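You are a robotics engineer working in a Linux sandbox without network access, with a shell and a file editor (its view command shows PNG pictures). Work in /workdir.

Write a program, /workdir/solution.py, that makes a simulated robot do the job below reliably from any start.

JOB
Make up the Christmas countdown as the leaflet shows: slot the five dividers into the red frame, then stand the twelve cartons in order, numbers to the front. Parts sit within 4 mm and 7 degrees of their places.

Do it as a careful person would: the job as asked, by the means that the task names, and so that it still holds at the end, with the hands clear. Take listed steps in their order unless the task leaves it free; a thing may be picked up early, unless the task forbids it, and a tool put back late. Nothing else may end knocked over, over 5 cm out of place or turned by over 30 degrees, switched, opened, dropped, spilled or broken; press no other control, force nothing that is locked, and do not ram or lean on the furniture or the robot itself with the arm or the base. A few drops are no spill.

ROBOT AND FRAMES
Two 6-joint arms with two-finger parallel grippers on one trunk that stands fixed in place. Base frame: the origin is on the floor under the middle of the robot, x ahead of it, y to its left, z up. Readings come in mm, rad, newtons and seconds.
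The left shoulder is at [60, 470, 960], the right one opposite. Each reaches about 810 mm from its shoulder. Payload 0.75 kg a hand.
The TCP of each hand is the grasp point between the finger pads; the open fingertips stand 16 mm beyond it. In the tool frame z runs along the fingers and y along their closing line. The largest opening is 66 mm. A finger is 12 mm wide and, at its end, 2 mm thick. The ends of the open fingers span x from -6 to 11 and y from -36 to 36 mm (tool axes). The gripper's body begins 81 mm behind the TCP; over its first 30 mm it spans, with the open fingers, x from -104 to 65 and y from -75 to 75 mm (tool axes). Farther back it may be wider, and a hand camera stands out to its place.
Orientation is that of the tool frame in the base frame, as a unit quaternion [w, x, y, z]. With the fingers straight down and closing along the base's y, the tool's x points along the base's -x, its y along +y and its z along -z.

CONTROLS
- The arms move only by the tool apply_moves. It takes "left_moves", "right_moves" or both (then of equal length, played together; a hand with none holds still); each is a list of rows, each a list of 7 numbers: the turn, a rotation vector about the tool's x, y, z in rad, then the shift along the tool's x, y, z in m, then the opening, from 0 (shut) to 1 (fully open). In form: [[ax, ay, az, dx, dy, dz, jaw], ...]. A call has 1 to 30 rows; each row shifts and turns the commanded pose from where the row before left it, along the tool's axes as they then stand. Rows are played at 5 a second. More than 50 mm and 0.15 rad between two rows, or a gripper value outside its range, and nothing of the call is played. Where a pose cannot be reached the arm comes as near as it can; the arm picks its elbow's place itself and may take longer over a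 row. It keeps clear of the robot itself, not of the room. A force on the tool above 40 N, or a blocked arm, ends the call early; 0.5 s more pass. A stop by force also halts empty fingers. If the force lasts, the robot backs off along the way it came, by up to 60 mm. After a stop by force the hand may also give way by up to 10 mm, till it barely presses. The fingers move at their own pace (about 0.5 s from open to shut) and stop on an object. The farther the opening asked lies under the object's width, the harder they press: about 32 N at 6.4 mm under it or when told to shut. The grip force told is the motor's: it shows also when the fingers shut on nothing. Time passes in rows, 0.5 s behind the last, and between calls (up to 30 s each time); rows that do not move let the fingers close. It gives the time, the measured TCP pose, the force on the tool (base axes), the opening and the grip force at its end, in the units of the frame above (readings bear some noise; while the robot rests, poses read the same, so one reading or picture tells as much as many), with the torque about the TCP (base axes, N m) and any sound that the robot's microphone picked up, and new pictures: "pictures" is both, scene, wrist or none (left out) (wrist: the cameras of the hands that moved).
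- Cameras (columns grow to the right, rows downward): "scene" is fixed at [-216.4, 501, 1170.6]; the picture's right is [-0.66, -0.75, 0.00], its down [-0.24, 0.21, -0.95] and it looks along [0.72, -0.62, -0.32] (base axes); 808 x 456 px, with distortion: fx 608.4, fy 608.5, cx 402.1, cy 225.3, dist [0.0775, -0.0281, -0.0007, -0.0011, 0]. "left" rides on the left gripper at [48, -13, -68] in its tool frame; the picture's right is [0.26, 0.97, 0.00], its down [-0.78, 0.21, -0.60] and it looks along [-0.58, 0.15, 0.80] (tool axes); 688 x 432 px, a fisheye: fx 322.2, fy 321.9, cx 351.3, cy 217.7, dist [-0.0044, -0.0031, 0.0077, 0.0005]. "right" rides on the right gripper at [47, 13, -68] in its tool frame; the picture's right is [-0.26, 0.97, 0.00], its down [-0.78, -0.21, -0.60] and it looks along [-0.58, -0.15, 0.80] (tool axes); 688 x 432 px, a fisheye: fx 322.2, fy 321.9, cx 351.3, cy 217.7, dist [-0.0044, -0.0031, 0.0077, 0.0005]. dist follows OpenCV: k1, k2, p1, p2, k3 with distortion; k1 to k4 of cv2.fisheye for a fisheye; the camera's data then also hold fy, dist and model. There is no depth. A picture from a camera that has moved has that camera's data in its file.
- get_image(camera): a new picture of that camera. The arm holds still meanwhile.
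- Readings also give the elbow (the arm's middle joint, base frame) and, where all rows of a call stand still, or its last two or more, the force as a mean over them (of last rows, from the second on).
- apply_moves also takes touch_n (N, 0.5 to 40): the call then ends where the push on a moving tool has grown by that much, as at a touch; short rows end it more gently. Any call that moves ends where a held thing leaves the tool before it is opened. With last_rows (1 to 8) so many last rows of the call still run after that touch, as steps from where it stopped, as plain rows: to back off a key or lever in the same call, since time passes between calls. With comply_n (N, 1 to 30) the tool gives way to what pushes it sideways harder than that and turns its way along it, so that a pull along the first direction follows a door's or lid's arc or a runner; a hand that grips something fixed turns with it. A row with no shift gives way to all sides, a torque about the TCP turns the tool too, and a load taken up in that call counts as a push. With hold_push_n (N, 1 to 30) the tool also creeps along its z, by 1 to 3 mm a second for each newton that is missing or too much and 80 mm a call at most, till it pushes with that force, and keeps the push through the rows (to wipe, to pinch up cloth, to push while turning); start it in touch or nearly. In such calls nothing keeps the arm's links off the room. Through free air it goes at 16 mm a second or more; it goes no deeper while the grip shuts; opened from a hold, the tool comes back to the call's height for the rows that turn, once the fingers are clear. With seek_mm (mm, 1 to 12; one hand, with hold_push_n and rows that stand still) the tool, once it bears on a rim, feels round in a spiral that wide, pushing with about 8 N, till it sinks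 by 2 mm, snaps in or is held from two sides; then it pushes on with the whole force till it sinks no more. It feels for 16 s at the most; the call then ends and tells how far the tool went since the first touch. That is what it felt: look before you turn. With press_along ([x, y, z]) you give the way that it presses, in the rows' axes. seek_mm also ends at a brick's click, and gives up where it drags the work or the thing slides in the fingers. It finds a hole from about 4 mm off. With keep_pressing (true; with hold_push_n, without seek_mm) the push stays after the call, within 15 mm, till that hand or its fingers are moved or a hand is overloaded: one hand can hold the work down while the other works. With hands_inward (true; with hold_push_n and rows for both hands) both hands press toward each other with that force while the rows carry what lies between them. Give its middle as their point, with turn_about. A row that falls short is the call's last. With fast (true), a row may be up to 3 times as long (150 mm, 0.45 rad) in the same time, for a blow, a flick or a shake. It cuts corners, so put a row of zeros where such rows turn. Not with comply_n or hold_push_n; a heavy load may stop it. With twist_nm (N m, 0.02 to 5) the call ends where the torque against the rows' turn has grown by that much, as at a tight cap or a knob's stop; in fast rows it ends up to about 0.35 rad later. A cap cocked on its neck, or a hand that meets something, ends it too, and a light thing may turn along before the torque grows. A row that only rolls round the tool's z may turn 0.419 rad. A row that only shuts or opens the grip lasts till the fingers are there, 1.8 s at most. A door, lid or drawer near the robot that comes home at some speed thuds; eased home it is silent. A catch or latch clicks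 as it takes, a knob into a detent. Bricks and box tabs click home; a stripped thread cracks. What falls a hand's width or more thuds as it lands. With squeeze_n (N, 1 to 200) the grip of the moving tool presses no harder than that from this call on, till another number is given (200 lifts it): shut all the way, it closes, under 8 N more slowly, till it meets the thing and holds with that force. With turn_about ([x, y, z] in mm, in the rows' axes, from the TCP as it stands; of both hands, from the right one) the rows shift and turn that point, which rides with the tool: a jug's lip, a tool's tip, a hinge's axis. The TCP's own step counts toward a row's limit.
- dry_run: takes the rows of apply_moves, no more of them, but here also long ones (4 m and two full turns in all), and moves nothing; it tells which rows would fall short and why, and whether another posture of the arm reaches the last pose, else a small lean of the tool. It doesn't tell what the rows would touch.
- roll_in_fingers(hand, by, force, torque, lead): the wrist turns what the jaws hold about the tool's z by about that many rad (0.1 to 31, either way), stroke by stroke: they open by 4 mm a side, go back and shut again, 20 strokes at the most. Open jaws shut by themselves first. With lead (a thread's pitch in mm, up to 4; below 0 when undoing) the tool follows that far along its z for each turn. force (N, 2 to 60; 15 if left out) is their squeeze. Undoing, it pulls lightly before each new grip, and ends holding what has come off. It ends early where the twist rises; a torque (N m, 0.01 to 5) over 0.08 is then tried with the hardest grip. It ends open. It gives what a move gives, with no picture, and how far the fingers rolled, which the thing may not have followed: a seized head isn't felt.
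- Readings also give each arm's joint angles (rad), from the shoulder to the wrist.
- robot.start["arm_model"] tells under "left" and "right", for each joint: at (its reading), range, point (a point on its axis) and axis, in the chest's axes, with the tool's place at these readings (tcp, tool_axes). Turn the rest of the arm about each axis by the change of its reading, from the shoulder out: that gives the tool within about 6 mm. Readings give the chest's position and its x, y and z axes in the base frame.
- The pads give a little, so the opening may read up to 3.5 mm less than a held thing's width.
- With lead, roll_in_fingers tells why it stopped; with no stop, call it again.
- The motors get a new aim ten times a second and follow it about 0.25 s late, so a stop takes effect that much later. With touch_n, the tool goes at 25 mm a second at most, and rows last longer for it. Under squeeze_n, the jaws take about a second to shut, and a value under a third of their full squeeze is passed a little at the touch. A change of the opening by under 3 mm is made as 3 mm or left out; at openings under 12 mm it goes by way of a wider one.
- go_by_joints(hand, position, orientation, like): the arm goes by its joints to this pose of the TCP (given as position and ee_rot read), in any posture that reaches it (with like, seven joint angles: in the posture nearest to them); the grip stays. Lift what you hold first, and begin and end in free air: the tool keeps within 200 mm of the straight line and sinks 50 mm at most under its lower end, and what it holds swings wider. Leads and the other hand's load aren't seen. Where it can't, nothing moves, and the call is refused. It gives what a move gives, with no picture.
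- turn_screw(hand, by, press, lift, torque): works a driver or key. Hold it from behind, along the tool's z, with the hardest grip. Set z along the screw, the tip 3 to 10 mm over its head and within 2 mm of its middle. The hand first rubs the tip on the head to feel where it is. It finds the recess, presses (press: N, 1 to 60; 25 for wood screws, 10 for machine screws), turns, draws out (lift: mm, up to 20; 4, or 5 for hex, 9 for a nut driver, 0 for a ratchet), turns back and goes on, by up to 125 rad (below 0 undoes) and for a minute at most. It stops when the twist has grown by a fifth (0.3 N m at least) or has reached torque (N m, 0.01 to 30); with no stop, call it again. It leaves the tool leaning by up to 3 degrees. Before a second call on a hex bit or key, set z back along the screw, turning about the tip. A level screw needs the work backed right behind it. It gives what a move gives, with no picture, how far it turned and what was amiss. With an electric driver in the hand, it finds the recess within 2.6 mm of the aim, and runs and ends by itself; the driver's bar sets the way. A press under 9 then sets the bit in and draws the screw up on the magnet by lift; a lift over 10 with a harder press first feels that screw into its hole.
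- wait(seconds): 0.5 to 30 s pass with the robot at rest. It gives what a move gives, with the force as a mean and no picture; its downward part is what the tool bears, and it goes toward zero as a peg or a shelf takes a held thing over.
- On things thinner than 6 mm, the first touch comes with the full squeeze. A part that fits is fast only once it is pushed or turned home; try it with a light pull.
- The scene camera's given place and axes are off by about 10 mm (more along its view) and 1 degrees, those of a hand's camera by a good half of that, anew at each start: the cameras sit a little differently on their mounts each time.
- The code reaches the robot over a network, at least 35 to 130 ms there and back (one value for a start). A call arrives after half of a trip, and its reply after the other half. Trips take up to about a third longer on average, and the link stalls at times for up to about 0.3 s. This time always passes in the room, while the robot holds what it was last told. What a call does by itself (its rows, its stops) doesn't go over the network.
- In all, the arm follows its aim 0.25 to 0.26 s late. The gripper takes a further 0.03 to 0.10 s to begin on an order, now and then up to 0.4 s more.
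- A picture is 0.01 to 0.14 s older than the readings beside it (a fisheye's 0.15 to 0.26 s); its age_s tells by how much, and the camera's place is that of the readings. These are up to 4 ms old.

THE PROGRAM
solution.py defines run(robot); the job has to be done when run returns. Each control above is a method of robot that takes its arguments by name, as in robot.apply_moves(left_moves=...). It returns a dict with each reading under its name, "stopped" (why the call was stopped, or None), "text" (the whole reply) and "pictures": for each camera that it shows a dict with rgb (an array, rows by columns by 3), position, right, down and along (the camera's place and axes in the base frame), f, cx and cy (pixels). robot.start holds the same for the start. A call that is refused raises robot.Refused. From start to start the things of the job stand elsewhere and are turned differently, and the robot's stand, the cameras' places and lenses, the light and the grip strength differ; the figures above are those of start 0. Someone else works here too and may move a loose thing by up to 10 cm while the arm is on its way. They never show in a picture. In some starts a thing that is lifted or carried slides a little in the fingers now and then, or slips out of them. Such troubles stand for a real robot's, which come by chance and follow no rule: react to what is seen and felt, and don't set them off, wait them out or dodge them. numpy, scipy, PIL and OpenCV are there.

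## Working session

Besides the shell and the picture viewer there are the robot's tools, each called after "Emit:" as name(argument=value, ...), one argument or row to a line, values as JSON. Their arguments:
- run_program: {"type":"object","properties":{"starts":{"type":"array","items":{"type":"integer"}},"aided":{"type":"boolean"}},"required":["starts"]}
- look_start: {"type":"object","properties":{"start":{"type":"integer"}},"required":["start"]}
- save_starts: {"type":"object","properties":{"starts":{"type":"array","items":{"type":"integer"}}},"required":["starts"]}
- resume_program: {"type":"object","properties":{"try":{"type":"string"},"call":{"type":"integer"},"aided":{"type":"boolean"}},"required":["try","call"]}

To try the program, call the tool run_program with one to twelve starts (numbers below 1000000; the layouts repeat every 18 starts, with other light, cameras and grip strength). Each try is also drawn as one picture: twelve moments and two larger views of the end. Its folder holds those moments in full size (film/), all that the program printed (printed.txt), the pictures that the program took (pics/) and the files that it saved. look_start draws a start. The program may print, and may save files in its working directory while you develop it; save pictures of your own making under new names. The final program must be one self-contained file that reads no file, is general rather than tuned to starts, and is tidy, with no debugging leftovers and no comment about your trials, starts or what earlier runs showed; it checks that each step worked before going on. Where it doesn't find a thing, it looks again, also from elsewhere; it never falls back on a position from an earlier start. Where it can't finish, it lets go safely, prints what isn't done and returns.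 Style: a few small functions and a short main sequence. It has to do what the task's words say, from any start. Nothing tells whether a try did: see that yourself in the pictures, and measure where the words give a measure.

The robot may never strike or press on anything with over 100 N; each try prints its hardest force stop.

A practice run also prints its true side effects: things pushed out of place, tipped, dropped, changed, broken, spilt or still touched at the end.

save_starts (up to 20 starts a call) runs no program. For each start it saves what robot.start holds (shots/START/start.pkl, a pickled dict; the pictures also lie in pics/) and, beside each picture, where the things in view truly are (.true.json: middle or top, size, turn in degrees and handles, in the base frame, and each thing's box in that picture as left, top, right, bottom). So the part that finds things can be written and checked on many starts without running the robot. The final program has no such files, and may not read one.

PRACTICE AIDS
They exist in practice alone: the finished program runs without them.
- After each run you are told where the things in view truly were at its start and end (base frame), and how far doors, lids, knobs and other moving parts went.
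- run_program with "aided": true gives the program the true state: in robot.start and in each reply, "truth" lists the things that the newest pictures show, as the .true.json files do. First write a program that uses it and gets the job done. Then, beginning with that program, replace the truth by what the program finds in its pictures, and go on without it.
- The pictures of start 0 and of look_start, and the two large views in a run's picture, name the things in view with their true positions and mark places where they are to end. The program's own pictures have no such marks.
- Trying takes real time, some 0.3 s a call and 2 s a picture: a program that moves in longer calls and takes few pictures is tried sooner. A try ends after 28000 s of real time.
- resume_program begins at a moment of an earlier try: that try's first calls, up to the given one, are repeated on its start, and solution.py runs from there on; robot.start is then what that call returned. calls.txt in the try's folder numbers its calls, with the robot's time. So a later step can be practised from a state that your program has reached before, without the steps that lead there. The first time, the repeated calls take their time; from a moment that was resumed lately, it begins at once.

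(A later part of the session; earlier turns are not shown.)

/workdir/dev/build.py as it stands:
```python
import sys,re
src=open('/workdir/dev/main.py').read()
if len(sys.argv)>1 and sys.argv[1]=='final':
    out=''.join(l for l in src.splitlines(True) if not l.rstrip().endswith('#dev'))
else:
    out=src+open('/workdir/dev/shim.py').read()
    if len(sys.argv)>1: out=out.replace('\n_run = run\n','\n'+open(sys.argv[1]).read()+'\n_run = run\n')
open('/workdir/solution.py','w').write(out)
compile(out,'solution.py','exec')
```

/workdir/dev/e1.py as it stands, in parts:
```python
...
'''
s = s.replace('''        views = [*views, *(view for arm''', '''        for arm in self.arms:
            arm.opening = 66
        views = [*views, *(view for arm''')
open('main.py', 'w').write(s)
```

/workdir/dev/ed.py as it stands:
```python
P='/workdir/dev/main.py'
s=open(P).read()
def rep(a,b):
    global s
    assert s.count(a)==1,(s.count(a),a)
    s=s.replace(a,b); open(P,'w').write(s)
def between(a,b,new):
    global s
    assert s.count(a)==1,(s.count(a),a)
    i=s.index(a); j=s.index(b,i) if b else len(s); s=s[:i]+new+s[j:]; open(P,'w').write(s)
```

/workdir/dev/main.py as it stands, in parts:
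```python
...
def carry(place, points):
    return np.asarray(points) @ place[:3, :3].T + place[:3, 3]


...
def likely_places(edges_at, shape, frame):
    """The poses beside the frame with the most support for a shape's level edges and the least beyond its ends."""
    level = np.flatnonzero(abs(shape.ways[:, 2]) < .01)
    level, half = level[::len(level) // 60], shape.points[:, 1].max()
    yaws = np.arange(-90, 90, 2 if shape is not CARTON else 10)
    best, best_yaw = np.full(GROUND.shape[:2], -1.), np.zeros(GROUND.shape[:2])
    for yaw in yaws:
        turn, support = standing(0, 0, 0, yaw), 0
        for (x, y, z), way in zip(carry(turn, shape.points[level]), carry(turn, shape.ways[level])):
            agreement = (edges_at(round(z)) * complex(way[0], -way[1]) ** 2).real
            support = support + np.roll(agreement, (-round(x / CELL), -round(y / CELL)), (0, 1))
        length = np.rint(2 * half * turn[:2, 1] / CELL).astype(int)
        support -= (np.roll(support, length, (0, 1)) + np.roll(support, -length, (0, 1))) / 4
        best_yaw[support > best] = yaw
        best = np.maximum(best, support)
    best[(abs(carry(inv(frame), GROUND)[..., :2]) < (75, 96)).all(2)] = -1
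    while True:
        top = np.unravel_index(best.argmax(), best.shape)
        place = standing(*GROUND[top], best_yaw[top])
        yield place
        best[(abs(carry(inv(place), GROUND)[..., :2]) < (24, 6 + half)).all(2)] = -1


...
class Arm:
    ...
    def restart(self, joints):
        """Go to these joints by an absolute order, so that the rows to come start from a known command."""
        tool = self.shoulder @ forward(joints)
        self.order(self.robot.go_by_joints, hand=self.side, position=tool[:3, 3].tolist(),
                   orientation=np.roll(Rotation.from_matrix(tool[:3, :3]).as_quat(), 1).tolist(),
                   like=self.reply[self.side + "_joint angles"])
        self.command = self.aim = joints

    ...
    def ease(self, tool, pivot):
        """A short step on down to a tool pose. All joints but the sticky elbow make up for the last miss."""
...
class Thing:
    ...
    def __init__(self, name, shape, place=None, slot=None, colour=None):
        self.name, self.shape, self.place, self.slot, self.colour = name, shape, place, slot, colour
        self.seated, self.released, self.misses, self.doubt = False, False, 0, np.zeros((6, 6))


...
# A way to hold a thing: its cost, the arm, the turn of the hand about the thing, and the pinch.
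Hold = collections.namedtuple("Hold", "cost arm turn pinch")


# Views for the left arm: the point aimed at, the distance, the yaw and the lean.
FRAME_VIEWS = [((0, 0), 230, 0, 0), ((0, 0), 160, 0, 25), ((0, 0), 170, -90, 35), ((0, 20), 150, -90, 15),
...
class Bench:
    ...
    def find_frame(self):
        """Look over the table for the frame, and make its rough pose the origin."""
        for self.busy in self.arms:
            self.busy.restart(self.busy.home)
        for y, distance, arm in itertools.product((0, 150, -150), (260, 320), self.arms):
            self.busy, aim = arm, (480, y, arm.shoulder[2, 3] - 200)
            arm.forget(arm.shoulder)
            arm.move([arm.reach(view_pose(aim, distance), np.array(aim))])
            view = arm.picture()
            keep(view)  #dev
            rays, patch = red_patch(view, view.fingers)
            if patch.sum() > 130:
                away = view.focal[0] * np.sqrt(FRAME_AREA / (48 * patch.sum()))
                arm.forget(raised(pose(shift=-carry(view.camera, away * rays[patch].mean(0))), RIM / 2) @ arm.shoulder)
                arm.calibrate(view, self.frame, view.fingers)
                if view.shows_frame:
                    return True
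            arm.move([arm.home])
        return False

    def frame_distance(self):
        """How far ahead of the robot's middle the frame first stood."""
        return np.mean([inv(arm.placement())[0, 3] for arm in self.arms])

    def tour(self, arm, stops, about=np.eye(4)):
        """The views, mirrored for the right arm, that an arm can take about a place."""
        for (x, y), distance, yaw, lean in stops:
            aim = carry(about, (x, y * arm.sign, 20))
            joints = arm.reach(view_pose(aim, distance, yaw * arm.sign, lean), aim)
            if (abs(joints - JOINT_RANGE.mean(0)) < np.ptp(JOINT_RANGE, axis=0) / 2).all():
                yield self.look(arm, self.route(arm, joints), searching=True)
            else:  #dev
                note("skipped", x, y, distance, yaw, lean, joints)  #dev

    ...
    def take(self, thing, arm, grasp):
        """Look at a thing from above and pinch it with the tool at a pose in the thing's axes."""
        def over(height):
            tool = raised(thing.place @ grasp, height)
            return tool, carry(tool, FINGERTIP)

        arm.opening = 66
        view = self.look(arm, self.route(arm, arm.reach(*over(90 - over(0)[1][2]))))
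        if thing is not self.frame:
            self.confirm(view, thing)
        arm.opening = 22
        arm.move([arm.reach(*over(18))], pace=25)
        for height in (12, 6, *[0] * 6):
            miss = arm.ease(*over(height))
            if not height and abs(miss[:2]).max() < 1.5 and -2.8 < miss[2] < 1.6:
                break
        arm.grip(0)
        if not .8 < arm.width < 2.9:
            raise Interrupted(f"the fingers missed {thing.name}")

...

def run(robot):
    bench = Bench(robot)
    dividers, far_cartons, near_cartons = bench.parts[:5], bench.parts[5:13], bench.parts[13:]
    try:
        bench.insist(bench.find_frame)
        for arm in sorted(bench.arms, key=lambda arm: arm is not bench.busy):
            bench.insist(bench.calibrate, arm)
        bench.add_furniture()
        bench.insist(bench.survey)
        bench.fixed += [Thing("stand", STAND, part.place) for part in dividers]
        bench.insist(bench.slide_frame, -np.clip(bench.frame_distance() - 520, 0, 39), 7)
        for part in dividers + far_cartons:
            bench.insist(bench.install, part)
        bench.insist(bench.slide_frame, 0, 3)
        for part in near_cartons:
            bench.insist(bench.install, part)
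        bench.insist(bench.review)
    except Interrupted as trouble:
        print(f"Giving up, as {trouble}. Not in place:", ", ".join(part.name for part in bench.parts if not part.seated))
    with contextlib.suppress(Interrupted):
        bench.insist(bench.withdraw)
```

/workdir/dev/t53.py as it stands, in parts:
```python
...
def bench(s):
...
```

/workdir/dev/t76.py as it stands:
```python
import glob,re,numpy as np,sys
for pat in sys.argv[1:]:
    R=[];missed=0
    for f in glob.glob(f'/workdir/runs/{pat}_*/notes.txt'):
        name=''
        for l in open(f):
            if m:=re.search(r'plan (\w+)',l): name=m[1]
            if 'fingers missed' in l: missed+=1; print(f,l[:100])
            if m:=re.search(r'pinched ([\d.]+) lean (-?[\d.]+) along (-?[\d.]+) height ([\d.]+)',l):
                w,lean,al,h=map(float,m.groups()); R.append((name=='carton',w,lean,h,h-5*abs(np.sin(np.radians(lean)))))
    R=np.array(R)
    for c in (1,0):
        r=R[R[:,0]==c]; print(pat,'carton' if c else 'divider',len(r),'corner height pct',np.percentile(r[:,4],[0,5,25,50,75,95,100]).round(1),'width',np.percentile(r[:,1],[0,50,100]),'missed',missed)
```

```bash
cd /workdir/dev && cp main.py main_v7.py && cat > e19.py <<'E'
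from ed import *
rep('''        for height in (12, 6, *[0] * 6):
            miss = arm.ease(*over(height))
            if not height and abs(miss[:2]).max() < 1.5 and -2.8 < miss[2] < 1.6:
                break
''','''        for height in (12, 6, 2, 0, 0, 0, 0):
            miss = arm.ease(*over(height))
            if abs(miss[:2]).max() < 1.5 and height + miss[2] < 1.2:
                break
''')
rep('''            agreement = (edges_at(round(z)) * complex(way[0], -way[1]) ** 2).real
            support = support + np.roll(agreement, ''','''            match = (edges_at(round(z)) * complex(way[0], -way[1]) ** 2).real
            support = support + np.roll(match, ''')
rep('''    def tour(self, arm, stops, about=np.eye(4)):
        """The views, mirrored for the right arm, that an arm can take about a place."""''','''    def tour(self, arm, stops, centre=np.eye(4)):
        """The views, mirrored for the right arm, that an arm can take about a place."""''')
rep('aim = carry(about, (x, y * arm.sign, 20))','aim = carry(centre, (x, y * arm.sign, 20))')
rep('''        for self.busy in self.arms:
            self.busy.restart(self.busy.home)
''','''        for arm in self.arms:
            self.busy = arm
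            arm.restart(arm.home)
''')
rep('''        self.seated, self.released, self.misses, self.doubt = False, False, 0, np.zeros((6, 6))
''','''        self.seated = self.released = False
        self.quality, self.misses, self.doubt = 0, 0, np.zeros((6, 6))
''')
rep('''Hold = collections.namedtuple("Hold", "cost arm turn pinch")

''','''Hold = collections.namedtuple("Hold", "cost arm turn pinch")
# A frame that stands beyond easy reach is drawn nearer for its far rows, at most up to the dividers' stands.
EASY_REACH, LONGEST_SLIDE = 520, 39
''')
rep('-np.clip(bench.frame_distance() - 520, 0, 39)','-np.clip(bench.frame_distance() - EASY_REACH, 0, LONGEST_SLIDE)')
rep('''def run(robot):
''','''def run(robot):
    """Find everything, slot the dividers, stand the cartons in order and check the result."""
''')
E
python e19.py && cd .. && python dev/build.py && grep -n "EASY_REACH" -B3 -A3 solution.py | cut -c1-150; awk 'length>125 && !/#dev$/ {print FILENAME": "FNR": "length}' dev/main.py
```

```text
745-# A way to hold a thing: its cost, the arm, the turn of the hand about the thing, and the pinch.
746-Hold = collections.namedtuple("Hold", "cost arm turn pinch")
747-# A frame that stands beyond easy reach is drawn nearer for its far rows, at most up to the dividers' stands.
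748:EASY_REACH, LONGEST_SLIDE = 520, 39
749-
750-# Views for the left arm: the point aimed at, the distance, the yaw and the lean.
751-FRAME_VIEWS = [((0, 0), 230, 0, 0), ((0, 0), 160, 0, 25), ((0, 0), 170, -90, 35), ((0, 20), 150, -90, 15),
--
1244-        bench.add_furniture()
1245-        bench.insist(bench.survey)
1246-        bench.fixed += [Thing("stand", STAND, part.place) for part in dividers]
1247:        bench.insist(bench.slide_frame, -np.clip(bench.frame_distance() - EASY_REACH, 0, LONGEST_SLIDE), 7)
1248-        for part in dividers + far_cartons:
1249-            bench.insist(bench.install, part)
1250-        bench.insist(bench.slide_frame, 0, 3)
dev/main.py: 769: 130
dev/main.py: 930: 126
```

Emit:
run_program(
  starts=[512,513,514,515,516,517,518,519,520,521,522,523],
)

```text
start 512: the program ran to its end; ended at 1019 s after 595 calls; force stops 0; side effects: none; picture: runs/028_start512/film.png
truly, at the start (base frame, mm): long divider middle [383.0, -20.0, 759.0], turned -90.0 degrees; long divider middle [328.0, -20.0, 759.0], turned -90.0 degrees; short divider middle [393.0, 205.0, 759.0], turned -90.0 degrees; short divider middle [333.0, 205.0, 759.0], turned -90.0 degrees; short divider middle [373.0, -245.0, 759.0], turned -90.0 degrees; red favor carton middle [573.0, -320.0, 775.0], turned -85.0 degrees; cream favor carton middle [488.0, 130.0, 775.0], turned -98.0 degrees; green favor carton middle [470.0, -253.0, 775.0], turned 32.0 degrees; pink favor carton middle [573.0, 205.0, 775.0], turned -94.0 degrees; teal favor carton middle [573.0, -170.0, 775.0], turned -81.0 degrees; gold favor carton middle [488.0, 280.0, 775.0], turned -104.0 degrees; white favor carton middle [573.0, 130.0, 775.0], turned -85.0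 degrees; blue favor carton middle [488.0, -320.0, 775.0], turned -98.0 degrees; orange favor carton middle [471.0, 210.0, 775.0], turned 54.0 degrees; purple favor carton middle [483.0, -151.0, 775.0], turned -117.0 degrees; brown favor carton middle [573.0, 280.0, 775.0], turned -81.0 degrees
truly, at the end (base frame, mm): long divider middle [534.0, -20.0, 762.0], turned -90.0 degrees; long divider middle [492.0, -20.0, 762.0], turned -90.0 degrees; short divider middle [513.0, 22.0, 762.0], turned 0.0 degrees; short divider middle [513.0, -20.0, 762.0], turned 180.0 degrees; short divider middle [513.0, -62.0, 762.0], turned 0.0 degrees; red favor carton middle [556.0, 42.0, 778.0], turned 90.0 degrees; cream favor carton middle [556.0, 0.0, 778.0], turned -90.0 degrees; green favor carton middle [554.0, -42.0, 778.0], turned -90.0 degrees; pink favor carton middle [555.0, -84.0, 778.0], turned -90.0 degrees; teal favor carton middle [511.0, 42.0, 778.0], turned -90.0 degrees; gold favor carton middle [512.0, 0.0, 778.0], turned -90.0 degrees; white favor carton middle [511.0, -41.0, 778.0], turned -90.0 degrees; blue favor carton middle [512.0, -84.0, 778.0], turned 90.0 degrees; orange favor carton middle [471.0, 42.0, 778.0], turned 90.0 degrees; purple favor carton middle [471.0, 1.0, 778.0], turned -90.0 degrees; brown favor carton middle [471.0, -42.0, 778.0], turned -90.0 degrees
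real 1416 cpu 62 calls 595 sim 1019.1

start 513: the program ran to its end; ended at 1042 s after 645 calls; force stops 0; side effects: none; picture: runs/028_start513/film.png
truly, at the start (base frame, mm): long divider middle [383.0, 80.0, 759.0], turned -90.0 degrees; long divider middle [328.0, 80.0, 759.0], turned -90.0 degrees; short divider middle [393.0, 305.0, 759.0], turned -90.0 degrees; short divider middle [333.0, 305.0, 759.0], turned -90.0 degrees; short divider middle [373.0, -145.0, 759.0], turned -90.0 degrees; red favor carton middle [573.0, -220.0, 775.0], turned -85.0 degrees; cream favor carton middle [488.0, 230.0, 775.0], turned -98.0 degrees; green favor carton middle [507.0, -133.0, 775.0], turned -43.0 degrees; pink favor carton middle [573.0, 305.0, 775.0], turned -94.0 degrees; teal favor carton middle [583.0, -80.0, 775.0], turned -63.0 degrees; gold favor carton middle [508.0, 389.0, 775.0], turned -132.0 degrees; white favor carton middle [573.0, 230.0, 775.0], turned -85.0 degrees; blue favor carton middle [488.0, -220.0, 775.0], turned -98.0 degrees; orange favor carton middle [488.0, 305.0, 775.0], turned -78.0 degrees; purple favor carton middle [488.0, -70.0, 775.0], turned -94.0 degrees; brown favor carton middle [590.0, 371.0, 775.0], turned 60.0 degrees
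truly, at the end (base frame, mm): long divider middle [534.0, 81.0, 762.0], turned -90.0 degrees; long divider middle [491.0, 82.0, 762.0], turned -90.0 degrees; short divider middle [512.0, 81.0, 762.0], turned 0.0 degrees; short divider middle [513.0, 123.0, 762.0], turned 0.0 degrees; short divider middle [512.0, 39.0, 762.0], turned 0.0 degrees; red favor carton middle [555.0, 142.0, 778.0], turned -90.0 degrees; cream favor carton middle [554.0, 100.0, 778.0], turned -90.0 degrees; green favor carton middle [554.0, 58.0, 778.0], turned 90.0 degrees; pink favor carton middle [554.0, 17.0, 778.0], turned -90.0 degrees; teal favor carton middle [512.0, 144.0, 778.0], turned -90.0 degrees; gold favor carton middle [513.0, 101.0, 778.0], turned -90.0 degrees; white favor carton middle [514.0, 59.0, 778.0], turned -90.0 degrees; blue favor carton middle [512.0, 17.0, 778.0], turned -90.0 degrees; orange favor carton middle [470.0, 144.0, 778.0], turned -90.0 degrees; purple favor carton middle [470.0, 102.0, 778.0], turned -90.0 degrees; brown favor carton middle [471.0, 59.0, 778.0], turned 90.0 degrees
real 1516 cpu 67 calls 645 sim 1042.1

start 514: the program ran to its end; ended at 983 s after 576 calls; force stops 0; side effects: none; picture: runs/028_start514/film.png
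truly, at the start (base frame, mm): long divider middle [333.0, -20.0, 759.0], turned -90.0 degrees; long divider middle [278.0, -20.0, 759.0], turned -90.0 degrees; short divider middle [343.0, 205.0, 759.0], turned -90.0 degrees; short divider middle [283.0, 205.0, 759.0], turned -90.0 degrees; short divider middle [323.0, -245.0, 759.0], turned -90.0 degrees; red favor carton middle [511.0, -334.0, 775.0], turned 111.0 degrees; cream favor carton middle [447.0, 125.0, 775.0], turned 163.0 degrees; green favor carton middle [438.0, -245.0, 775.0], turned -78.0 degrees; pink favor carton middle [504.0, 196.0, 775.0], turned -68.0 degrees; teal favor carton middle [523.0, -170.0, 775.0], turned -81.0 degrees; gold favor carton middle [438.0, 280.0, 775.0], turned -104.0 degrees; white favor carton middle [523.0, 130.0, 775.0], turned -85.0 degrees; blue favor carton middle [438.0, -320.0, 775.0], turned -98.0 degrees; orange favor carton middle [438.0, 205.0, 775.0], turned -78.0 degrees; purple favor carton middle [438.0, -170.0, 775.0], turned -94.0 degrees; brown favor carton middle [523.0, 280.0, 775.0], turned -81.0 degrees
truly, at the end (base frame, mm): long divider middle [484.0, -20.0, 762.0], turned -90.0 degrees; long divider middle [442.0, -20.0, 762.0], turned -90.0 degrees; short divider middle [463.0, -20.0, 762.0], turned 0.0 degrees; short divider middle [463.0, 22.0, 762.0], turned 180.0 degrees; short divider middle [463.0, -62.0, 762.0], turned 0.0 degrees; red favor carton middle [504.0, 42.0, 778.0], turned -90.0 degrees; cream favor carton middle [505.0, 1.0, 778.0], turned 90.0 degrees; green favor carton middle [504.0, -43.0, 778.0], turned 90.0 degrees; pink favor carton middle [504.0, -83.0, 778.0], turned -90.0 degrees; teal favor carton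 middle [461.0, 43.0, 778.0], turned -90.0 degrees; gold favor carton middle [463.0, 0.0, 778.0], turned -91.0 degrees; white favor carton middle [464.0, -42.0, 778.0], turned -90.0 degrees; blue favor carton middle [462.0, -84.0, 778.0], turned 90.0 degrees; orange favor carton middle [422.0, 42.0, 778.0], turned -90.0 degrees; purple favor carton middle [421.0, 1.0, 778.0], turned 90.0 degrees; brown favor carton middle [421.0, -40.0, 778.0], turned -90.0 degrees
real 1391 cpu 69 calls 576 sim 983.4

start 515: the program ran to its end; ended at 949 s after 563 calls; force stops 0; side effects: none; picture: runs/028_start515/film.png
truly, at the start (base frame, mm): long divider middle [333.0, -20.0, 759.0], turned -90.0 degrees; long divider middle [278.0, -20.0, 759.0], turned -90.0 degrees; short divider middle [343.0, 205.0, 759.0], turned -90.0 degrees; short divider middle [283.0, 205.0, 759.0], turned -90.0 degrees; short divider middle [323.0, -245.0, 759.0], turned -90.0 degrees; red favor carton middle [543.0, -305.0, 775.0], turned 64.0 degrees; cream favor carton middle [438.0, 130.0, 775.0], turned -98.0 degrees; green favor carton middle [438.0, -245.0, 775.0], turned -78.0 degrees; pink favor carton middle [523.0, 205.0, 775.0], turned -94.0 degrees; teal favor carton middle [538.0, -171.0, 775.0], turned 17.0 degrees; gold favor carton middle [438.0, 280.0, 775.0], turned -104.0 degrees; white favor carton middle [540.0, 145.0, 775.0], turned 104.0 degrees; blue favor carton middle [447.0, -314.0, 775.0], turned -44.0 degrees; orange favor carton middle [438.0, 205.0, 775.0], turned -78.0 degrees; purple favor carton middle [447.0, -180.0, 775.0], turned 13.0 degrees; brown favor carton middle [523.0, 280.0, 775.0], turned -81.0 degrees
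truly, at the end (base frame, mm): long divider middle [484.0, -20.0, 762.0], turned -90.0 degrees; long divider middle [442.0, -20.0, 762.0], turned -90.0 degrees; short divider middle [462.0, -20.0, 762.0], turned 0.0 degrees; short divider middle [462.0, 22.0, 762.0], turned 180.0 degrees; short divider middle [462.0, -62.0, 762.0], turned 0.0 degrees; red favor carton middle [503.0, 42.0, 778.0], turned 90.0 degrees; cream favor carton middle [506.0, 0.0, 778.0], turned -90.0 degrees; green favor carton middle [506.0, -42.0, 778.0], turned 90.0 degrees; pink favor carton middle [505.0, -82.0, 778.0], turned -90.0 degrees; teal favor carton middle [463.0, 42.0, 778.0], turned 90.0 degrees; gold favor carton middle [464.0, 0.0, 778.0], turned -90.0 degrees; white favor carton middle [463.0, -40.0, 778.0], turned 90.0 degrees; blue favor carton middle [463.0, -83.0, 778.0], turned 90.0 degrees; orange favor carton middle [421.0, 43.0, 778.0], turned -90.0 degrees; purple favor carton middle [421.0, 1.0, 778.0], turned 90.0 degrees; brown favor carton middle [421.0, -41.0, 778.0], turned -90.0 degrees
real 1327 cpu 59 calls 563 sim 949.4

start 516: the program ran to its end; ended at 1025 s after 599 calls; force stops 0; side effects: none; picture: runs/028_start516/film.png
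truly, at the start (base frame, mm): long divider middle [333.0, 80.0, 759.0], turned -90.0 degrees; long divider middle [278.0, 80.0, 759.0], turned -90.0 degrees; short divider middle [343.0, 305.0, 759.0], turned -90.0 degrees; short divider middle [283.0, 305.0, 759.0], turned -90.0 degrees; short divider middle [323.0, -145.0, 759.0], turned -90.0 degrees; red favor carton middle [523.0, -220.0, 775.0], turned -85.0 degrees; cream favor carton middle [438.0, 230.0, 775.0], turned -98.0 degrees; green favor carton middle [438.0, -145.0, 775.0], turned -78.0 degrees; pink favor carton middle [523.0, 305.0, 775.0], turned -94.0 degrees; teal favor carton middle [523.0, -70.0, 775.0], turned -81.0 degrees; gold favor carton middle [438.0, 380.0, 775.0], turned -104.0 degrees; white favor carton middle [523.0, 230.0, 775.0], turned -85.0 degrees; blue favor carton middle [438.0, -220.0, 775.0], turned -98.0 degrees; orange favor carton middle [423.0, 311.0, 775.0], turned 68.0 degrees; purple favor carton middle [438.0, -70.0, 775.0], turned -94.0 degrees; brown favor carton middle [523.0, 380.0, 775.0], turned -81.0 degrees
truly, at the end (base frame, mm): long divider middle [485.0, 80.0, 762.0], turned 89.0 degrees; long divider middle [444.0, 80.0, 762.0], turned 89.0 degrees; short divider middle [465.0, 122.0, 762.0], turned 179.0 degrees; short divider middle [464.0, 80.0, 762.0], turned 179.0 degrees; short divider middle [464.0, 38.0, 762.0], turned -1.0 degrees; red favor carton middle [507.0, 142.0, 778.0], turned 90.0 degrees; cream favor carton middle [505.0, 99.0, 778.0], turned -91.0 degrees; green favor carton middle [504.0, 57.0, 778.0], turned -90.0 degrees; pink favor carton middle [506.0, 16.0, 778.0], turned 90.0 degrees; teal favor carton middle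 [464.0, 142.0, 778.0], turned -91.0 degrees; gold favor carton middle [464.0, 101.0, 778.0], turned -90.0 degrees; white favor carton middle [464.0, 58.0, 778.0], turned -91.0 degrees; blue favor carton middle [463.0, 17.0, 778.0], turned 89.0 degrees; orange favor carton middle [422.0, 143.0, 778.0], turned 89.0 degrees; purple favor carton middle [421.0, 100.0, 778.0], turned -91.0 degrees; brown favor carton middle [422.0, 58.0, 778.0], turned 89.0 degrees
real 1425 cpu 65 calls 599 sim 1025.0

start 517: the program ran to its end; ended at 1017 s after 582 calls; force stops 0; side effects: none; picture: runs/028_start517/film.png
truly, at the start (base frame, mm): long divider middle [333.0, -70.0, 759.0], turned -90.0 degrees; long divider middle [278.0, -70.0, 759.0], turned -90.0 degrees; short divider middle [343.0, 155.0, 759.0], turned -90.0 degrees; short divider middle [283.0, 155.0, 759.0], turned -90.0 degrees; short divider middle [323.0, -295.0, 759.0], turned -90.0 degrees; red favor carton middle [523.0, -370.0, 775.0], turned -85.0 degrees; cream favor carton middle [438.0, 80.0, 775.0], turned -98.0 degrees; green favor carton middle [438.0, -295.0, 775.0], turned -78.0 degrees; pink favor carton middle [523.0, 155.0, 775.0], turned -94.0 degrees; teal favor carton middle [523.0, -220.0, 775.0], turned -81.0 degrees; gold favor carton middle [422.0, 230.0, 775.0], turned -162.0 degrees; white favor carton middle [523.0, 80.0, 775.0], turned -85.0 degrees; blue favor carton middle [438.0, -370.0, 775.0], turned -98.0 degrees; orange favor carton middle [438.0, 155.0, 775.0], turned -78.0 degrees; purple favor carton middle [418.0, -205.0, 775.0], turned 50.0 degrees; brown favor carton middle [523.0, 230.0, 775.0], turned -81.0 degrees
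truly, at the end (base frame, mm): long divider middle [484.0, -69.0, 762.0], turned -90.0 degrees; long divider middle [442.0, -70.0, 762.0], turned -90.0 degrees; short divider middle [463.0, -28.0, 762.0], turned 0.0 degrees; short divider middle [463.0, -70.0, 762.0], turned -180.0 degrees; short divider middle [463.0, -112.0, 762.0], turned -180.0 degrees; red favor carton middle [504.0, -7.0, 778.0], turned -90.0 degrees; cream favor carton middle [504.0, -50.0, 778.0], turned -90.0 degrees; green favor carton middle [506.0, -90.0, 778.0], turned -90.0 degrees; pink favor carton middle [505.0, -133.0, 778.0], turned -90.0 degrees; teal favor carton middle [461.0, -7.0, 778.0], turned -89.0 degrees; gold favor carton middle [464.0, -50.0, 778.0], turned -89.0 degrees; white favor carton middle [461.0, -90.0, 778.0], turned -90.0 degrees; blue favor carton middle [462.0, -132.0, 778.0], turned -89.0 degrees; orange favor carton middle [421.0, -7.0, 778.0], turned -90.0 degrees; purple favor carton middle [420.0, -49.0, 778.0], turned 91.0 degrees; brown favor carton middle [421.0, -92.0, 778.0], turned -89.0 degrees
real 1404 cpu 78 calls 582 sim 1016.5

start 518: the program ran to its end; ended at 1132 s after 684 calls; force stops 0; side effects: none; picture: runs/028_start518/film.png
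truly, at the start (base frame, mm): long divider middle [433.0, 30.0, 759.0], turned -90.0 degrees; long divider middle [378.0, 30.0, 759.0], turned -90.0 degrees; short divider middle [443.0, 255.0, 759.0], turned -90.0 degrees; short divider middle [383.0, 255.0, 759.0], turned -90.0 degrees; short divider middle [423.0, -195.0, 759.0], turned -90.0 degrees; red favor carton middle [623.0, -270.0, 775.0], turned -85.0 degrees; cream favor carton middle [538.0, 180.0, 775.0], turned -98.0 degrees; green favor carton middle [538.0, -195.0, 775.0], turned -78.0 degrees; pink favor carton middle [623.0, 255.0, 775.0], turned -94.0 degrees; teal favor carton middle [623.0, -120.0, 775.0], turned -81.0 degrees; gold favor carton middle [538.0, 330.0, 775.0], turned -104.0 degrees; white favor carton middle [623.0, 180.0, 775.0], turned -85.0 degrees; blue favor carton middle [538.0, -270.0, 775.0], turned -98.0 degrees; orange favor carton middle [546.0, 241.0, 775.0], turned -121.0 degrees; purple favor carton middle [538.0, -120.0, 775.0], turned -94.0 degrees; brown favor carton middle [623.0, 330.0, 775.0], turned -81.0 degrees
truly, at the end (base frame, mm): long divider middle [584.0, 31.0, 762.0], turned -90.0 degrees; long divider middle [542.0, 31.0, 762.0], turned -90.0 degrees; short divider middle [563.0, 31.0, 762.0], turned 0.0 degrees; short divider middle [563.0, 73.0, 762.0], turned 0.0 degrees; short divider middle [563.0, -11.0, 762.0], turned 0.0 degrees; red favor carton middle [604.0, 93.0, 778.0], turned -89.0 degrees; cream favor carton middle [605.0, 51.0, 778.0], turned -89.0 degrees; green favor carton middle [605.0, 9.0, 778.0], turned -90.0 degrees; pink favor carton middle [605.0, -32.0, 778.0], turned -90.0 degrees; teal favor carton middle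 [563.0, 93.0, 778.0], turned -90.0 degrees; gold favor carton middle [562.0, 52.0, 778.0], turned -90.0 degrees; white favor carton middle [562.0, 10.0, 778.0], turned -90.0 degrees; blue favor carton middle [563.0, -32.0, 778.0], turned -90.0 degrees; orange favor carton middle [519.0, 94.0, 778.0], turned 90.0 degrees; purple favor carton middle [522.0, 52.0, 778.0], turned -90.0 degrees; brown favor carton middle [522.0, 8.0, 778.0], turned -90.0 degrees
real 1602 cpu 72 calls 684 sim 1131.8

start 519: the program ran to its end; ended at 1084 s after 644 calls; force stops 0; side effects: none; picture: runs/028_start519/film.png
truly, at the start (base frame, mm): long divider middle [383.0, -70.0, 759.0], turned -90.0 degrees; long divider middle [328.0, -70.0, 759.0], turned -90.0 degrees; short divider middle [393.0, 155.0, 759.0], turned -90.0 degrees; short divider middle [333.0, 155.0, 759.0], turned -90.0 degrees; short divider middle [373.0, -295.0, 759.0], turned -90.0 degrees; red favor carton middle [573.0, -370.0, 775.0], turned -85.0 degrees; cream favor carton middle [488.0, 80.0, 775.0], turned -98.0 degrees; green favor carton middle [488.0, -295.0, 775.0], turned -78.0 degrees; pink favor carton middle [573.0, 155.0, 775.0], turned -94.0 degrees; teal favor carton middle [573.0, -220.0, 775.0], turned -81.0 degrees; gold favor carton middle [488.0, 230.0, 775.0], turned -104.0 degrees; white favor carton middle [583.0, 97.0, 775.0], turned -42.0 degrees; blue favor carton middle [488.0, -370.0, 775.0], turned -98.0 degrees; orange favor carton middle [488.0, 155.0, 775.0], turned -78.0 degrees; purple favor carton middle [488.0, -220.0, 775.0], turned -94.0 degrees; brown favor carton middle [581.0, 242.0, 775.0], turned -49.0 degrees
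truly, at the end (base frame, mm): long divider middle [534.0, -69.0, 762.0], turned -90.0 degrees; long divider middle [492.0, -70.0, 762.0], turned 90.0 degrees; short divider middle [513.0, -70.0, 762.0], turned -180.0 degrees; short divider middle [513.0, -27.0, 762.0], turned -180.0 degrees; short divider middle [513.0, -111.0, 762.0], turned 0.0 degrees; red favor carton middle [553.0, -7.0, 778.0], turned -90.0 degrees; cream favor carton middle [554.0, -50.0, 778.0], turned -91.0 degrees; green favor carton middle [553.0, -91.0, 778.0], turned 90.0 degrees; pink favor carton middle [553.0, -133.0, 778.0], turned -90.0 degrees; teal favor carton middle [511.0, -6.0, 778.0], turned -90.0 degrees; gold favor carton middle [512.0, -47.0, 778.0], turned 90.0 degrees; white favor carton middle [513.0, -91.0, 778.0], turned -90.0 degrees; blue favor carton middle [511.0, -134.0, 778.0], turned 90.0 degrees; orange favor carton middle [472.0, -7.0, 778.0], turned -89.0 degrees; purple favor carton middle [470.0, -50.0, 778.0], turned 90.0 degrees; brown favor carton middle [471.0, -91.0, 778.0], turned -90.0 degrees
real 1533 cpu 70 calls 644 sim 1084.4

start 520: the program ran to its end; ended at 1094 s after 684 calls; force stops 0; side effects: none; picture: runs/028_start520/film.png
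truly, at the start (base frame, mm): long divider middle [383.0, 30.0, 759.0], turned -90.0 degrees; long divider middle [328.0, 30.0, 759.0], turned -90.0 degrees; short divider middle [393.0, 255.0, 759.0], turned -90.0 degrees; short divider middle [333.0, 255.0, 759.0], turned -90.0 degrees; short divider middle [373.0, -195.0, 759.0], turned -90.0 degrees; red favor carton middle [573.0, -270.0, 775.0], turned -85.0 degrees; cream favor carton middle [488.0, 180.0, 775.0], turned -98.0 degrees; green favor carton middle [488.0, -195.0, 775.0], turned -78.0 degrees; pink favor carton middle [573.0, 255.0, 775.0], turned -94.0 degrees; teal favor carton middle [573.0, -120.0, 775.0], turned -81.0 degrees; gold favor carton middle [504.0, 337.0, 775.0], turned 67.0 degrees; white favor carton middle [573.0, 180.0, 775.0], turned -85.0 degrees; blue favor carton middle [487.0, -283.0, 775.0], turned 175.0 degrees; orange favor carton middle [488.0, 255.0, 775.0], turned -78.0 degrees; purple favor carton middle [488.0, -120.0, 775.0], turned -94.0 degrees; brown favor carton middle [573.0, 330.0, 775.0], turned -81.0 degrees
truly, at the end (base frame, mm): long divider middle [534.0, 30.0, 762.0], turned -90.0 degrees; long divider middle [492.0, 30.0, 762.0], turned -90.0 degrees; short divider middle [513.0, 30.0, 762.0], turned 0.0 degrees; short divider middle [513.0, 72.0, 762.0], turned 0.0 degrees; short divider middle [513.0, -12.0, 762.0], turned 0.0 degrees; red favor carton middle [554.0, 92.0, 778.0], turned -90.0 degrees; cream favor carton middle [554.0, 51.0, 778.0], turned -90.0 degrees; green favor carton middle [555.0, 10.0, 778.0], turned -89.0 degrees; pink favor carton middle [555.0, -34.0, 778.0], turned -90.0 degrees; teal favor carton middle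 [513.0, 92.0, 778.0], turned -89.0 degrees; gold favor carton middle [513.0, 50.0, 778.0], turned 91.0 degrees; white favor carton middle [513.0, 8.0, 778.0], turned -89.0 degrees; blue favor carton middle [514.0, -34.0, 778.0], turned 90.0 degrees; orange favor carton middle [471.0, 93.0, 778.0], turned -90.0 degrees; purple favor carton middle [472.0, 50.0, 778.0], turned -90.0 degrees; brown favor carton middle [471.0, 9.0, 778.0], turned -90.0 degrees
real 1596 cpu 74 calls 684 sim 1093.5

start 521: the program ran to its end; ended at 1083 s after 678 calls; force stops 0; side effects: none; picture: runs/028_start521/film.png
truly, at the start (base frame, mm): long divider middle [433.0, 30.0, 759.0], turned -90.0 degrees; long divider middle [378.0, 30.0, 759.0], turned -90.0 degrees; short divider middle [443.0, 255.0, 759.0], turned -90.0 degrees; short divider middle [383.0, 255.0, 759.0], turned -90.0 degrees; short divider middle [423.0, -195.0, 759.0], turned -90.0 degrees; red favor carton middle [623.0, -270.0, 775.0], turned -85.0 degrees; cream favor carton middle [518.0, 167.0, 775.0], turned -172.0 degrees; green favor carton middle [538.0, -195.0, 775.0], turned -78.0 degrees; pink favor carton middle [623.0, 255.0, 775.0], turned -94.0 degrees; teal favor carton middle [610.0, -113.0, 775.0], turned 64.0 degrees; gold favor carton middle [538.0, 330.0, 775.0], turned -104.0 degrees; white favor carton middle [623.0, 180.0, 775.0], turned -85.0 degrees; blue favor carton middle [538.0, -270.0, 775.0], turned -98.0 degrees; orange favor carton middle [538.0, 255.0, 775.0], turned -78.0 degrees; purple favor carton middle [538.0, -120.0, 775.0], turned -94.0 degrees; brown favor carton middle [623.0, 330.0, 775.0], turned -81.0 degrees
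truly, at the end (base frame, mm): long divider middle [584.0, 30.0, 762.0], turned -90.0 degrees; long divider middle [543.0, 29.0, 762.0], turned -90.0 degrees; short divider middle [564.0, 71.0, 762.0], turned 0.0 degrees; short divider middle [564.0, 29.0, 762.0], turned 0.0 degrees; short divider middle [564.0, -13.0, 762.0], turned 0.0 degrees; red favor carton middle [607.0, 93.0, 778.0], turned -90.0 degrees; cream favor carton middle [606.0, 52.0, 778.0], turned 91.0 degrees; green favor carton middle [606.0, 9.0, 778.0], turned -90.0 degrees; pink favor carton middle [604.0, -33.0, 778.0], turned -90.0 degrees; teal favor carton middle [563.0, 93.0, 778.0], turned 90.0 degrees; gold favor carton middle [564.0, 51.0, 778.0], turned -90.0 degrees; white favor carton middle [563.0, 8.0, 778.0], turned -90.0 degrees; blue favor carton middle [563.0, -33.0, 778.0], turned -90.0 degrees; orange favor carton middle [520.0, 93.0, 778.0], turned -90.0 degrees; purple favor carton middle [521.0, 50.0, 778.0], turned -91.0 degrees; brown favor carton middle [521.0, 9.0, 778.0], turned -90.0 degrees
real 1532 cpu 68 calls 678 sim 1082.5

start 522: the program ran to its end; ended at 1095 s after 652 calls; force stops 0; side effects: none; picture: runs/028_start522/film.png
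truly, at the start (base frame, mm): long divider middle [433.0, -20.0, 759.0], turned -90.0 degrees; long divider middle [378.0, -20.0, 759.0], turned -90.0 degrees; short divider middle [443.0, 205.0, 759.0], turned -90.0 degrees; short divider middle [383.0, 205.0, 759.0], turned -90.0 degrees; short divider middle [423.0, -245.0, 759.0], turned -90.0 degrees; red favor carton middle [634.0, -331.0, 775.0], turned 142.0 degrees; cream favor carton middle [549.0, 128.0, 775.0], turned -71.0 degrees; green favor carton middle [538.0, -245.0, 775.0], turned -78.0 degrees; pink favor carton middle [623.0, 205.0, 775.0], turned -94.0 degrees; teal favor carton middle [623.0, -170.0, 775.0], turned -81.0 degrees; gold favor carton middle [538.0, 280.0, 775.0], turned -104.0 degrees; white favor carton middle [623.0, 130.0, 775.0], turned -85.0 degrees; blue favor carton middle [538.0, -320.0, 775.0], turned -98.0 degrees; orange favor carton middle [538.0, 205.0, 775.0], turned -78.0 degrees; purple favor carton middle [538.0, -170.0, 775.0], turned -94.0 degrees; brown favor carton middle [641.0, 266.0, 775.0], turned 25.0 degrees
truly, at the end (base frame, mm): long divider middle [584.0, -21.0, 762.0], turned -90.0 degrees; long divider middle [543.0, -21.0, 762.0], turned -90.0 degrees; short divider middle [563.0, 21.0, 762.0], turned -1.0 degrees; short divider middle [563.0, -21.0, 762.0], turned 0.0 degrees; short divider middle [563.0, -63.0, 762.0], turned 0.0 degrees; red favor carton middle [607.0, 40.0, 778.0], turned -90.0 degrees; cream favor carton middle [606.0, 1.0, 778.0], turned -90.0 degrees; green favor carton middle [606.0, -41.0, 778.0], turned -90.0 degrees; pink favor carton middle [606.0, -83.0, 778.0], turned -90.0 degrees; teal favor carton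 middle [563.0, 41.0, 778.0], turned -90.0 degrees; gold favor carton middle [564.0, 0.0, 778.0], turned -90.0 degrees; white favor carton middle [563.0, -42.0, 778.0], turned -90.0 degrees; blue favor carton middle [562.0, -83.0, 778.0], turned 90.0 degrees; orange favor carton middle [520.0, 43.0, 778.0], turned -90.0 degrees; purple favor carton middle [520.0, -1.0, 778.0], turned -90.0 degrees; brown favor carton middle [521.0, -41.0, 778.0], turned -91.0 degrees
real 1552 cpu 67 calls 652 sim 1094.5

start 523: the program ran to its end; ended at 1010 s after 610 calls; force stops 0; side effects: none; picture: runs/028_start523/film.png
truly, at the start (base frame, mm): long divider middle [383.0, -20.0, 759.0], turned -90.0 degrees; long divider middle [328.0, -20.0, 759.0], turned -90.0 degrees; short divider middle [393.0, 205.0, 759.0], turned -90.0 degrees; short divider middle [333.0, 205.0, 759.0], turned -90.0 degrees; short divider middle [373.0, -245.0, 759.0], turned -90.0 degrees; red favor carton middle [573.0, -320.0, 775.0], turned -85.0 degrees; cream favor carton middle [488.0, 130.0, 775.0], turned -98.0 degrees; green favor carton middle [488.0, -245.0, 775.0], turned -78.0 degrees; pink favor carton middle [573.0, 205.0, 775.0], turned -94.0 degrees; teal favor carton middle [573.0, -170.0, 775.0], turned -81.0 degrees; gold favor carton middle [504.0, 274.0, 775.0], turned 137.0 degrees; white favor carton middle [573.0, 130.0, 775.0], turned -85.0 degrees; blue favor carton middle [488.0, -320.0, 775.0], turned -98.0 degrees; orange favor carton middle [488.0, 205.0, 775.0], turned -78.0 degrees; purple favor carton middle [488.0, -170.0, 775.0], turned -94.0 degrees; brown favor carton middle [587.0, 265.0, 775.0], turned 86.0 degrees
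truly, at the end (base frame, mm): long divider middle [534.0, -20.0, 762.0], turned -90.0 degrees; long divider middle [492.0, -19.0, 762.0], turned -90.0 degrees; short divider middle [513.0, -20.0, 762.0], turned 0.0 degrees; short divider middle [513.0, 23.0, 762.0], turned 0.0 degrees; short divider middle [513.0, -62.0, 762.0], turned 0.0 degrees; red favor carton middle [556.0, 43.0, 778.0], turned 91.0 degrees; cream favor carton middle [555.0, 0.0, 778.0], turned -90.0 degrees; green favor carton middle [554.0, -41.0, 778.0], turned 90.0 degrees; pink favor carton middle [554.0, -83.0, 778.0], turned -90.0 degrees; teal favor carton middle [512.0, 43.0, 778.0], turned -90.0 degrees; gold favor carton middle [512.0, 1.0, 778.0], turned 90.0 degrees; white favor carton middle [512.0, -40.0, 778.0], turned -90.0 degrees; blue favor carton middle [513.0, -84.0, 778.0], turned 90.0 degrees; orange favor carton middle [470.0, 44.0, 778.0], turned -90.0 degrees; purple favor carton middle [471.0, 1.0, 778.0], turned -90.0 degrees; brown favor carton middle [472.0, -40.0, 778.0], turned 90.0 degrees
real 1425 cpu 66 calls 610 sim 1010.3
```

```bash
cd /workdir/dev && for s in $(seq 512 523); do echo "== $s slid $(grep -c SLID ../runs/028_start$s/notes.txt)"; grep -E "BLOCKED|TROUBLE|STOPPED|missed" ../runs/028_start$s/notes.txt | cut -c1-160; grep "RESULT carton 12" ../runs/028_start$s/notes.txt | cut -c1-120; done; python t76.py 028; ls ../runs/028_start512 ../runs/028_start512/film
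```

```text
== 512 slid 0
[584 991] RESULT carton 12 (grey) True 0.57 0.37 [-0.4 -0.7 -0.2] [0.4 0.2 0.2] frame [-0.  -0.2  0.2]
== 513 slid 2
[610 985] BLOCKED dip -0.0 end 6.0 foot 28.3 [-3.17 -1.2  25.3 ] [-0.37  0.99 -0.41]
[634 1014] RESULT carton 12 (grey) True 0.57 0.57 [-1.1 -0.3 -0.7] [ 0.2  0.3 -0.1] frame [-0.  -0.4  1. ]
== 514 slid 0
[565 956] RESULT carton 12 (grey) True 0.5 0.49 [-1.  -0.9 -0.3] [ 0.5  0.5 -0. ] frame [-0.2  0.3  0.4]
== 515 slid 0
[552 922] RESULT carton 12 (grey) True 0.58 0.57 [ 0.8  0.8 -0.1] [-0.3  0.4 -0.1] frame [-0.1 -0.8  0.2]
== 516 slid 2
[588 998] RESULT carton 12 (grey) True 0.57 0.57 [-1.3 -0.5 -0.5] [0.3 0.5 0.1] frame [-0.6  1.   0.3]
== 517 slid 1
[571 988] RESULT carton 12 (grey) True 0.54 0.54 [-1.3  0.5  0.2] [0.1 0.3 0. ] frame [ 0.4 -0.   0.3]
== 518 slid 1
[673 1104] RESULT carton 12 (grey) True 0.53 0.53 [-1.4 -0.8 -0.5] [0.2 0.1 0.1] frame [ 0.1 -0.4  0.5]
== 519 slid 0
[633 1057] RESULT carton 12 (grey) True 0.52 0.52 [-1.2 -0.9 -0.3] [0.4 0.2 0.1] frame [ 0.2 -0.2  0.8]
== 520 slid 0
[151 268] BLOCKED dip 0.0 end 4.0 foot 14.1 [-0.41 -0.14 11.14] [-0.77  0.5  -0.18]
[171 292] BLOCKED dip 0.0 end 4.0 foot 15.1 [ 0.78  0.69 12.08] [-0.66  0.04  1.15]
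[244 403] BLOCKED dip 0.0 end 4.0 foot 13.8 [ 0.34 -1.37 10.78] [-0.71 -0.31  0.18]
[308 500] BLOCKED dip -0.0 end 6.0 foot 27.9 [ 1.51 -2.14 24.91] [-0.61 -0.47  0.2 ]
[673 1066] RESULT carton 12 (grey) True 0.56 0.56 [-0.4  1.1  0.2] [-0.3  0.5 -0.1] frame [ 0.4 -0.4 -0.3]
== 521 slid 0
[206 344] BLOCKED dip 0.0 end 4.0 foot 13.8 [-0.68 -1.42 10.78] [-0.54  0.02 -0.04]
[667 1055] RESULT carton 12 (grey) True 0.57 0.57 [-1.4  0.   0. ] [0.  0.2 0.2] frame [-0.   0.3 -0.6]
== 522 slid 4
[641 1067] RESULT carton 12 (grey) True 0.48 0.29 [ 1.6  0.8 -0.1] [-0.4  0.3  0.2] frame [-0.4 -0.3 -1.1]
== 523 slid 2
[599 984] RESULT carton 12 (grey) True 0.56 0.56 [-1.4 -0.8 -0.5] [0.5 0.1 0.1] frame [0.1 0.1 0.2]
028 carton 171 corner height pct [45.2 45.9 46.6 47.3 47.9 48.5 48.8] width [1.7 1.9 2.2] missed 0
028 divider 60 corner height pct [12.6 13.7 14.7 15.5 16.  16.6 16.9] width [1.7  1.85 2.1 ] missed 0
../runs/028_start512:
calls.txt
film
film.png
log.pkl
notes.txt
pics
printed.txt
solution.py

../runs/028_start512/film:
00_0s.png
01_39s.png
02_81s.png
03_110s.png
04_176s.png
05_244s.png
06_337s.png
07_473s.png
08_647s.png
09_757s.png
10_884s.png
11_1019s.png
```

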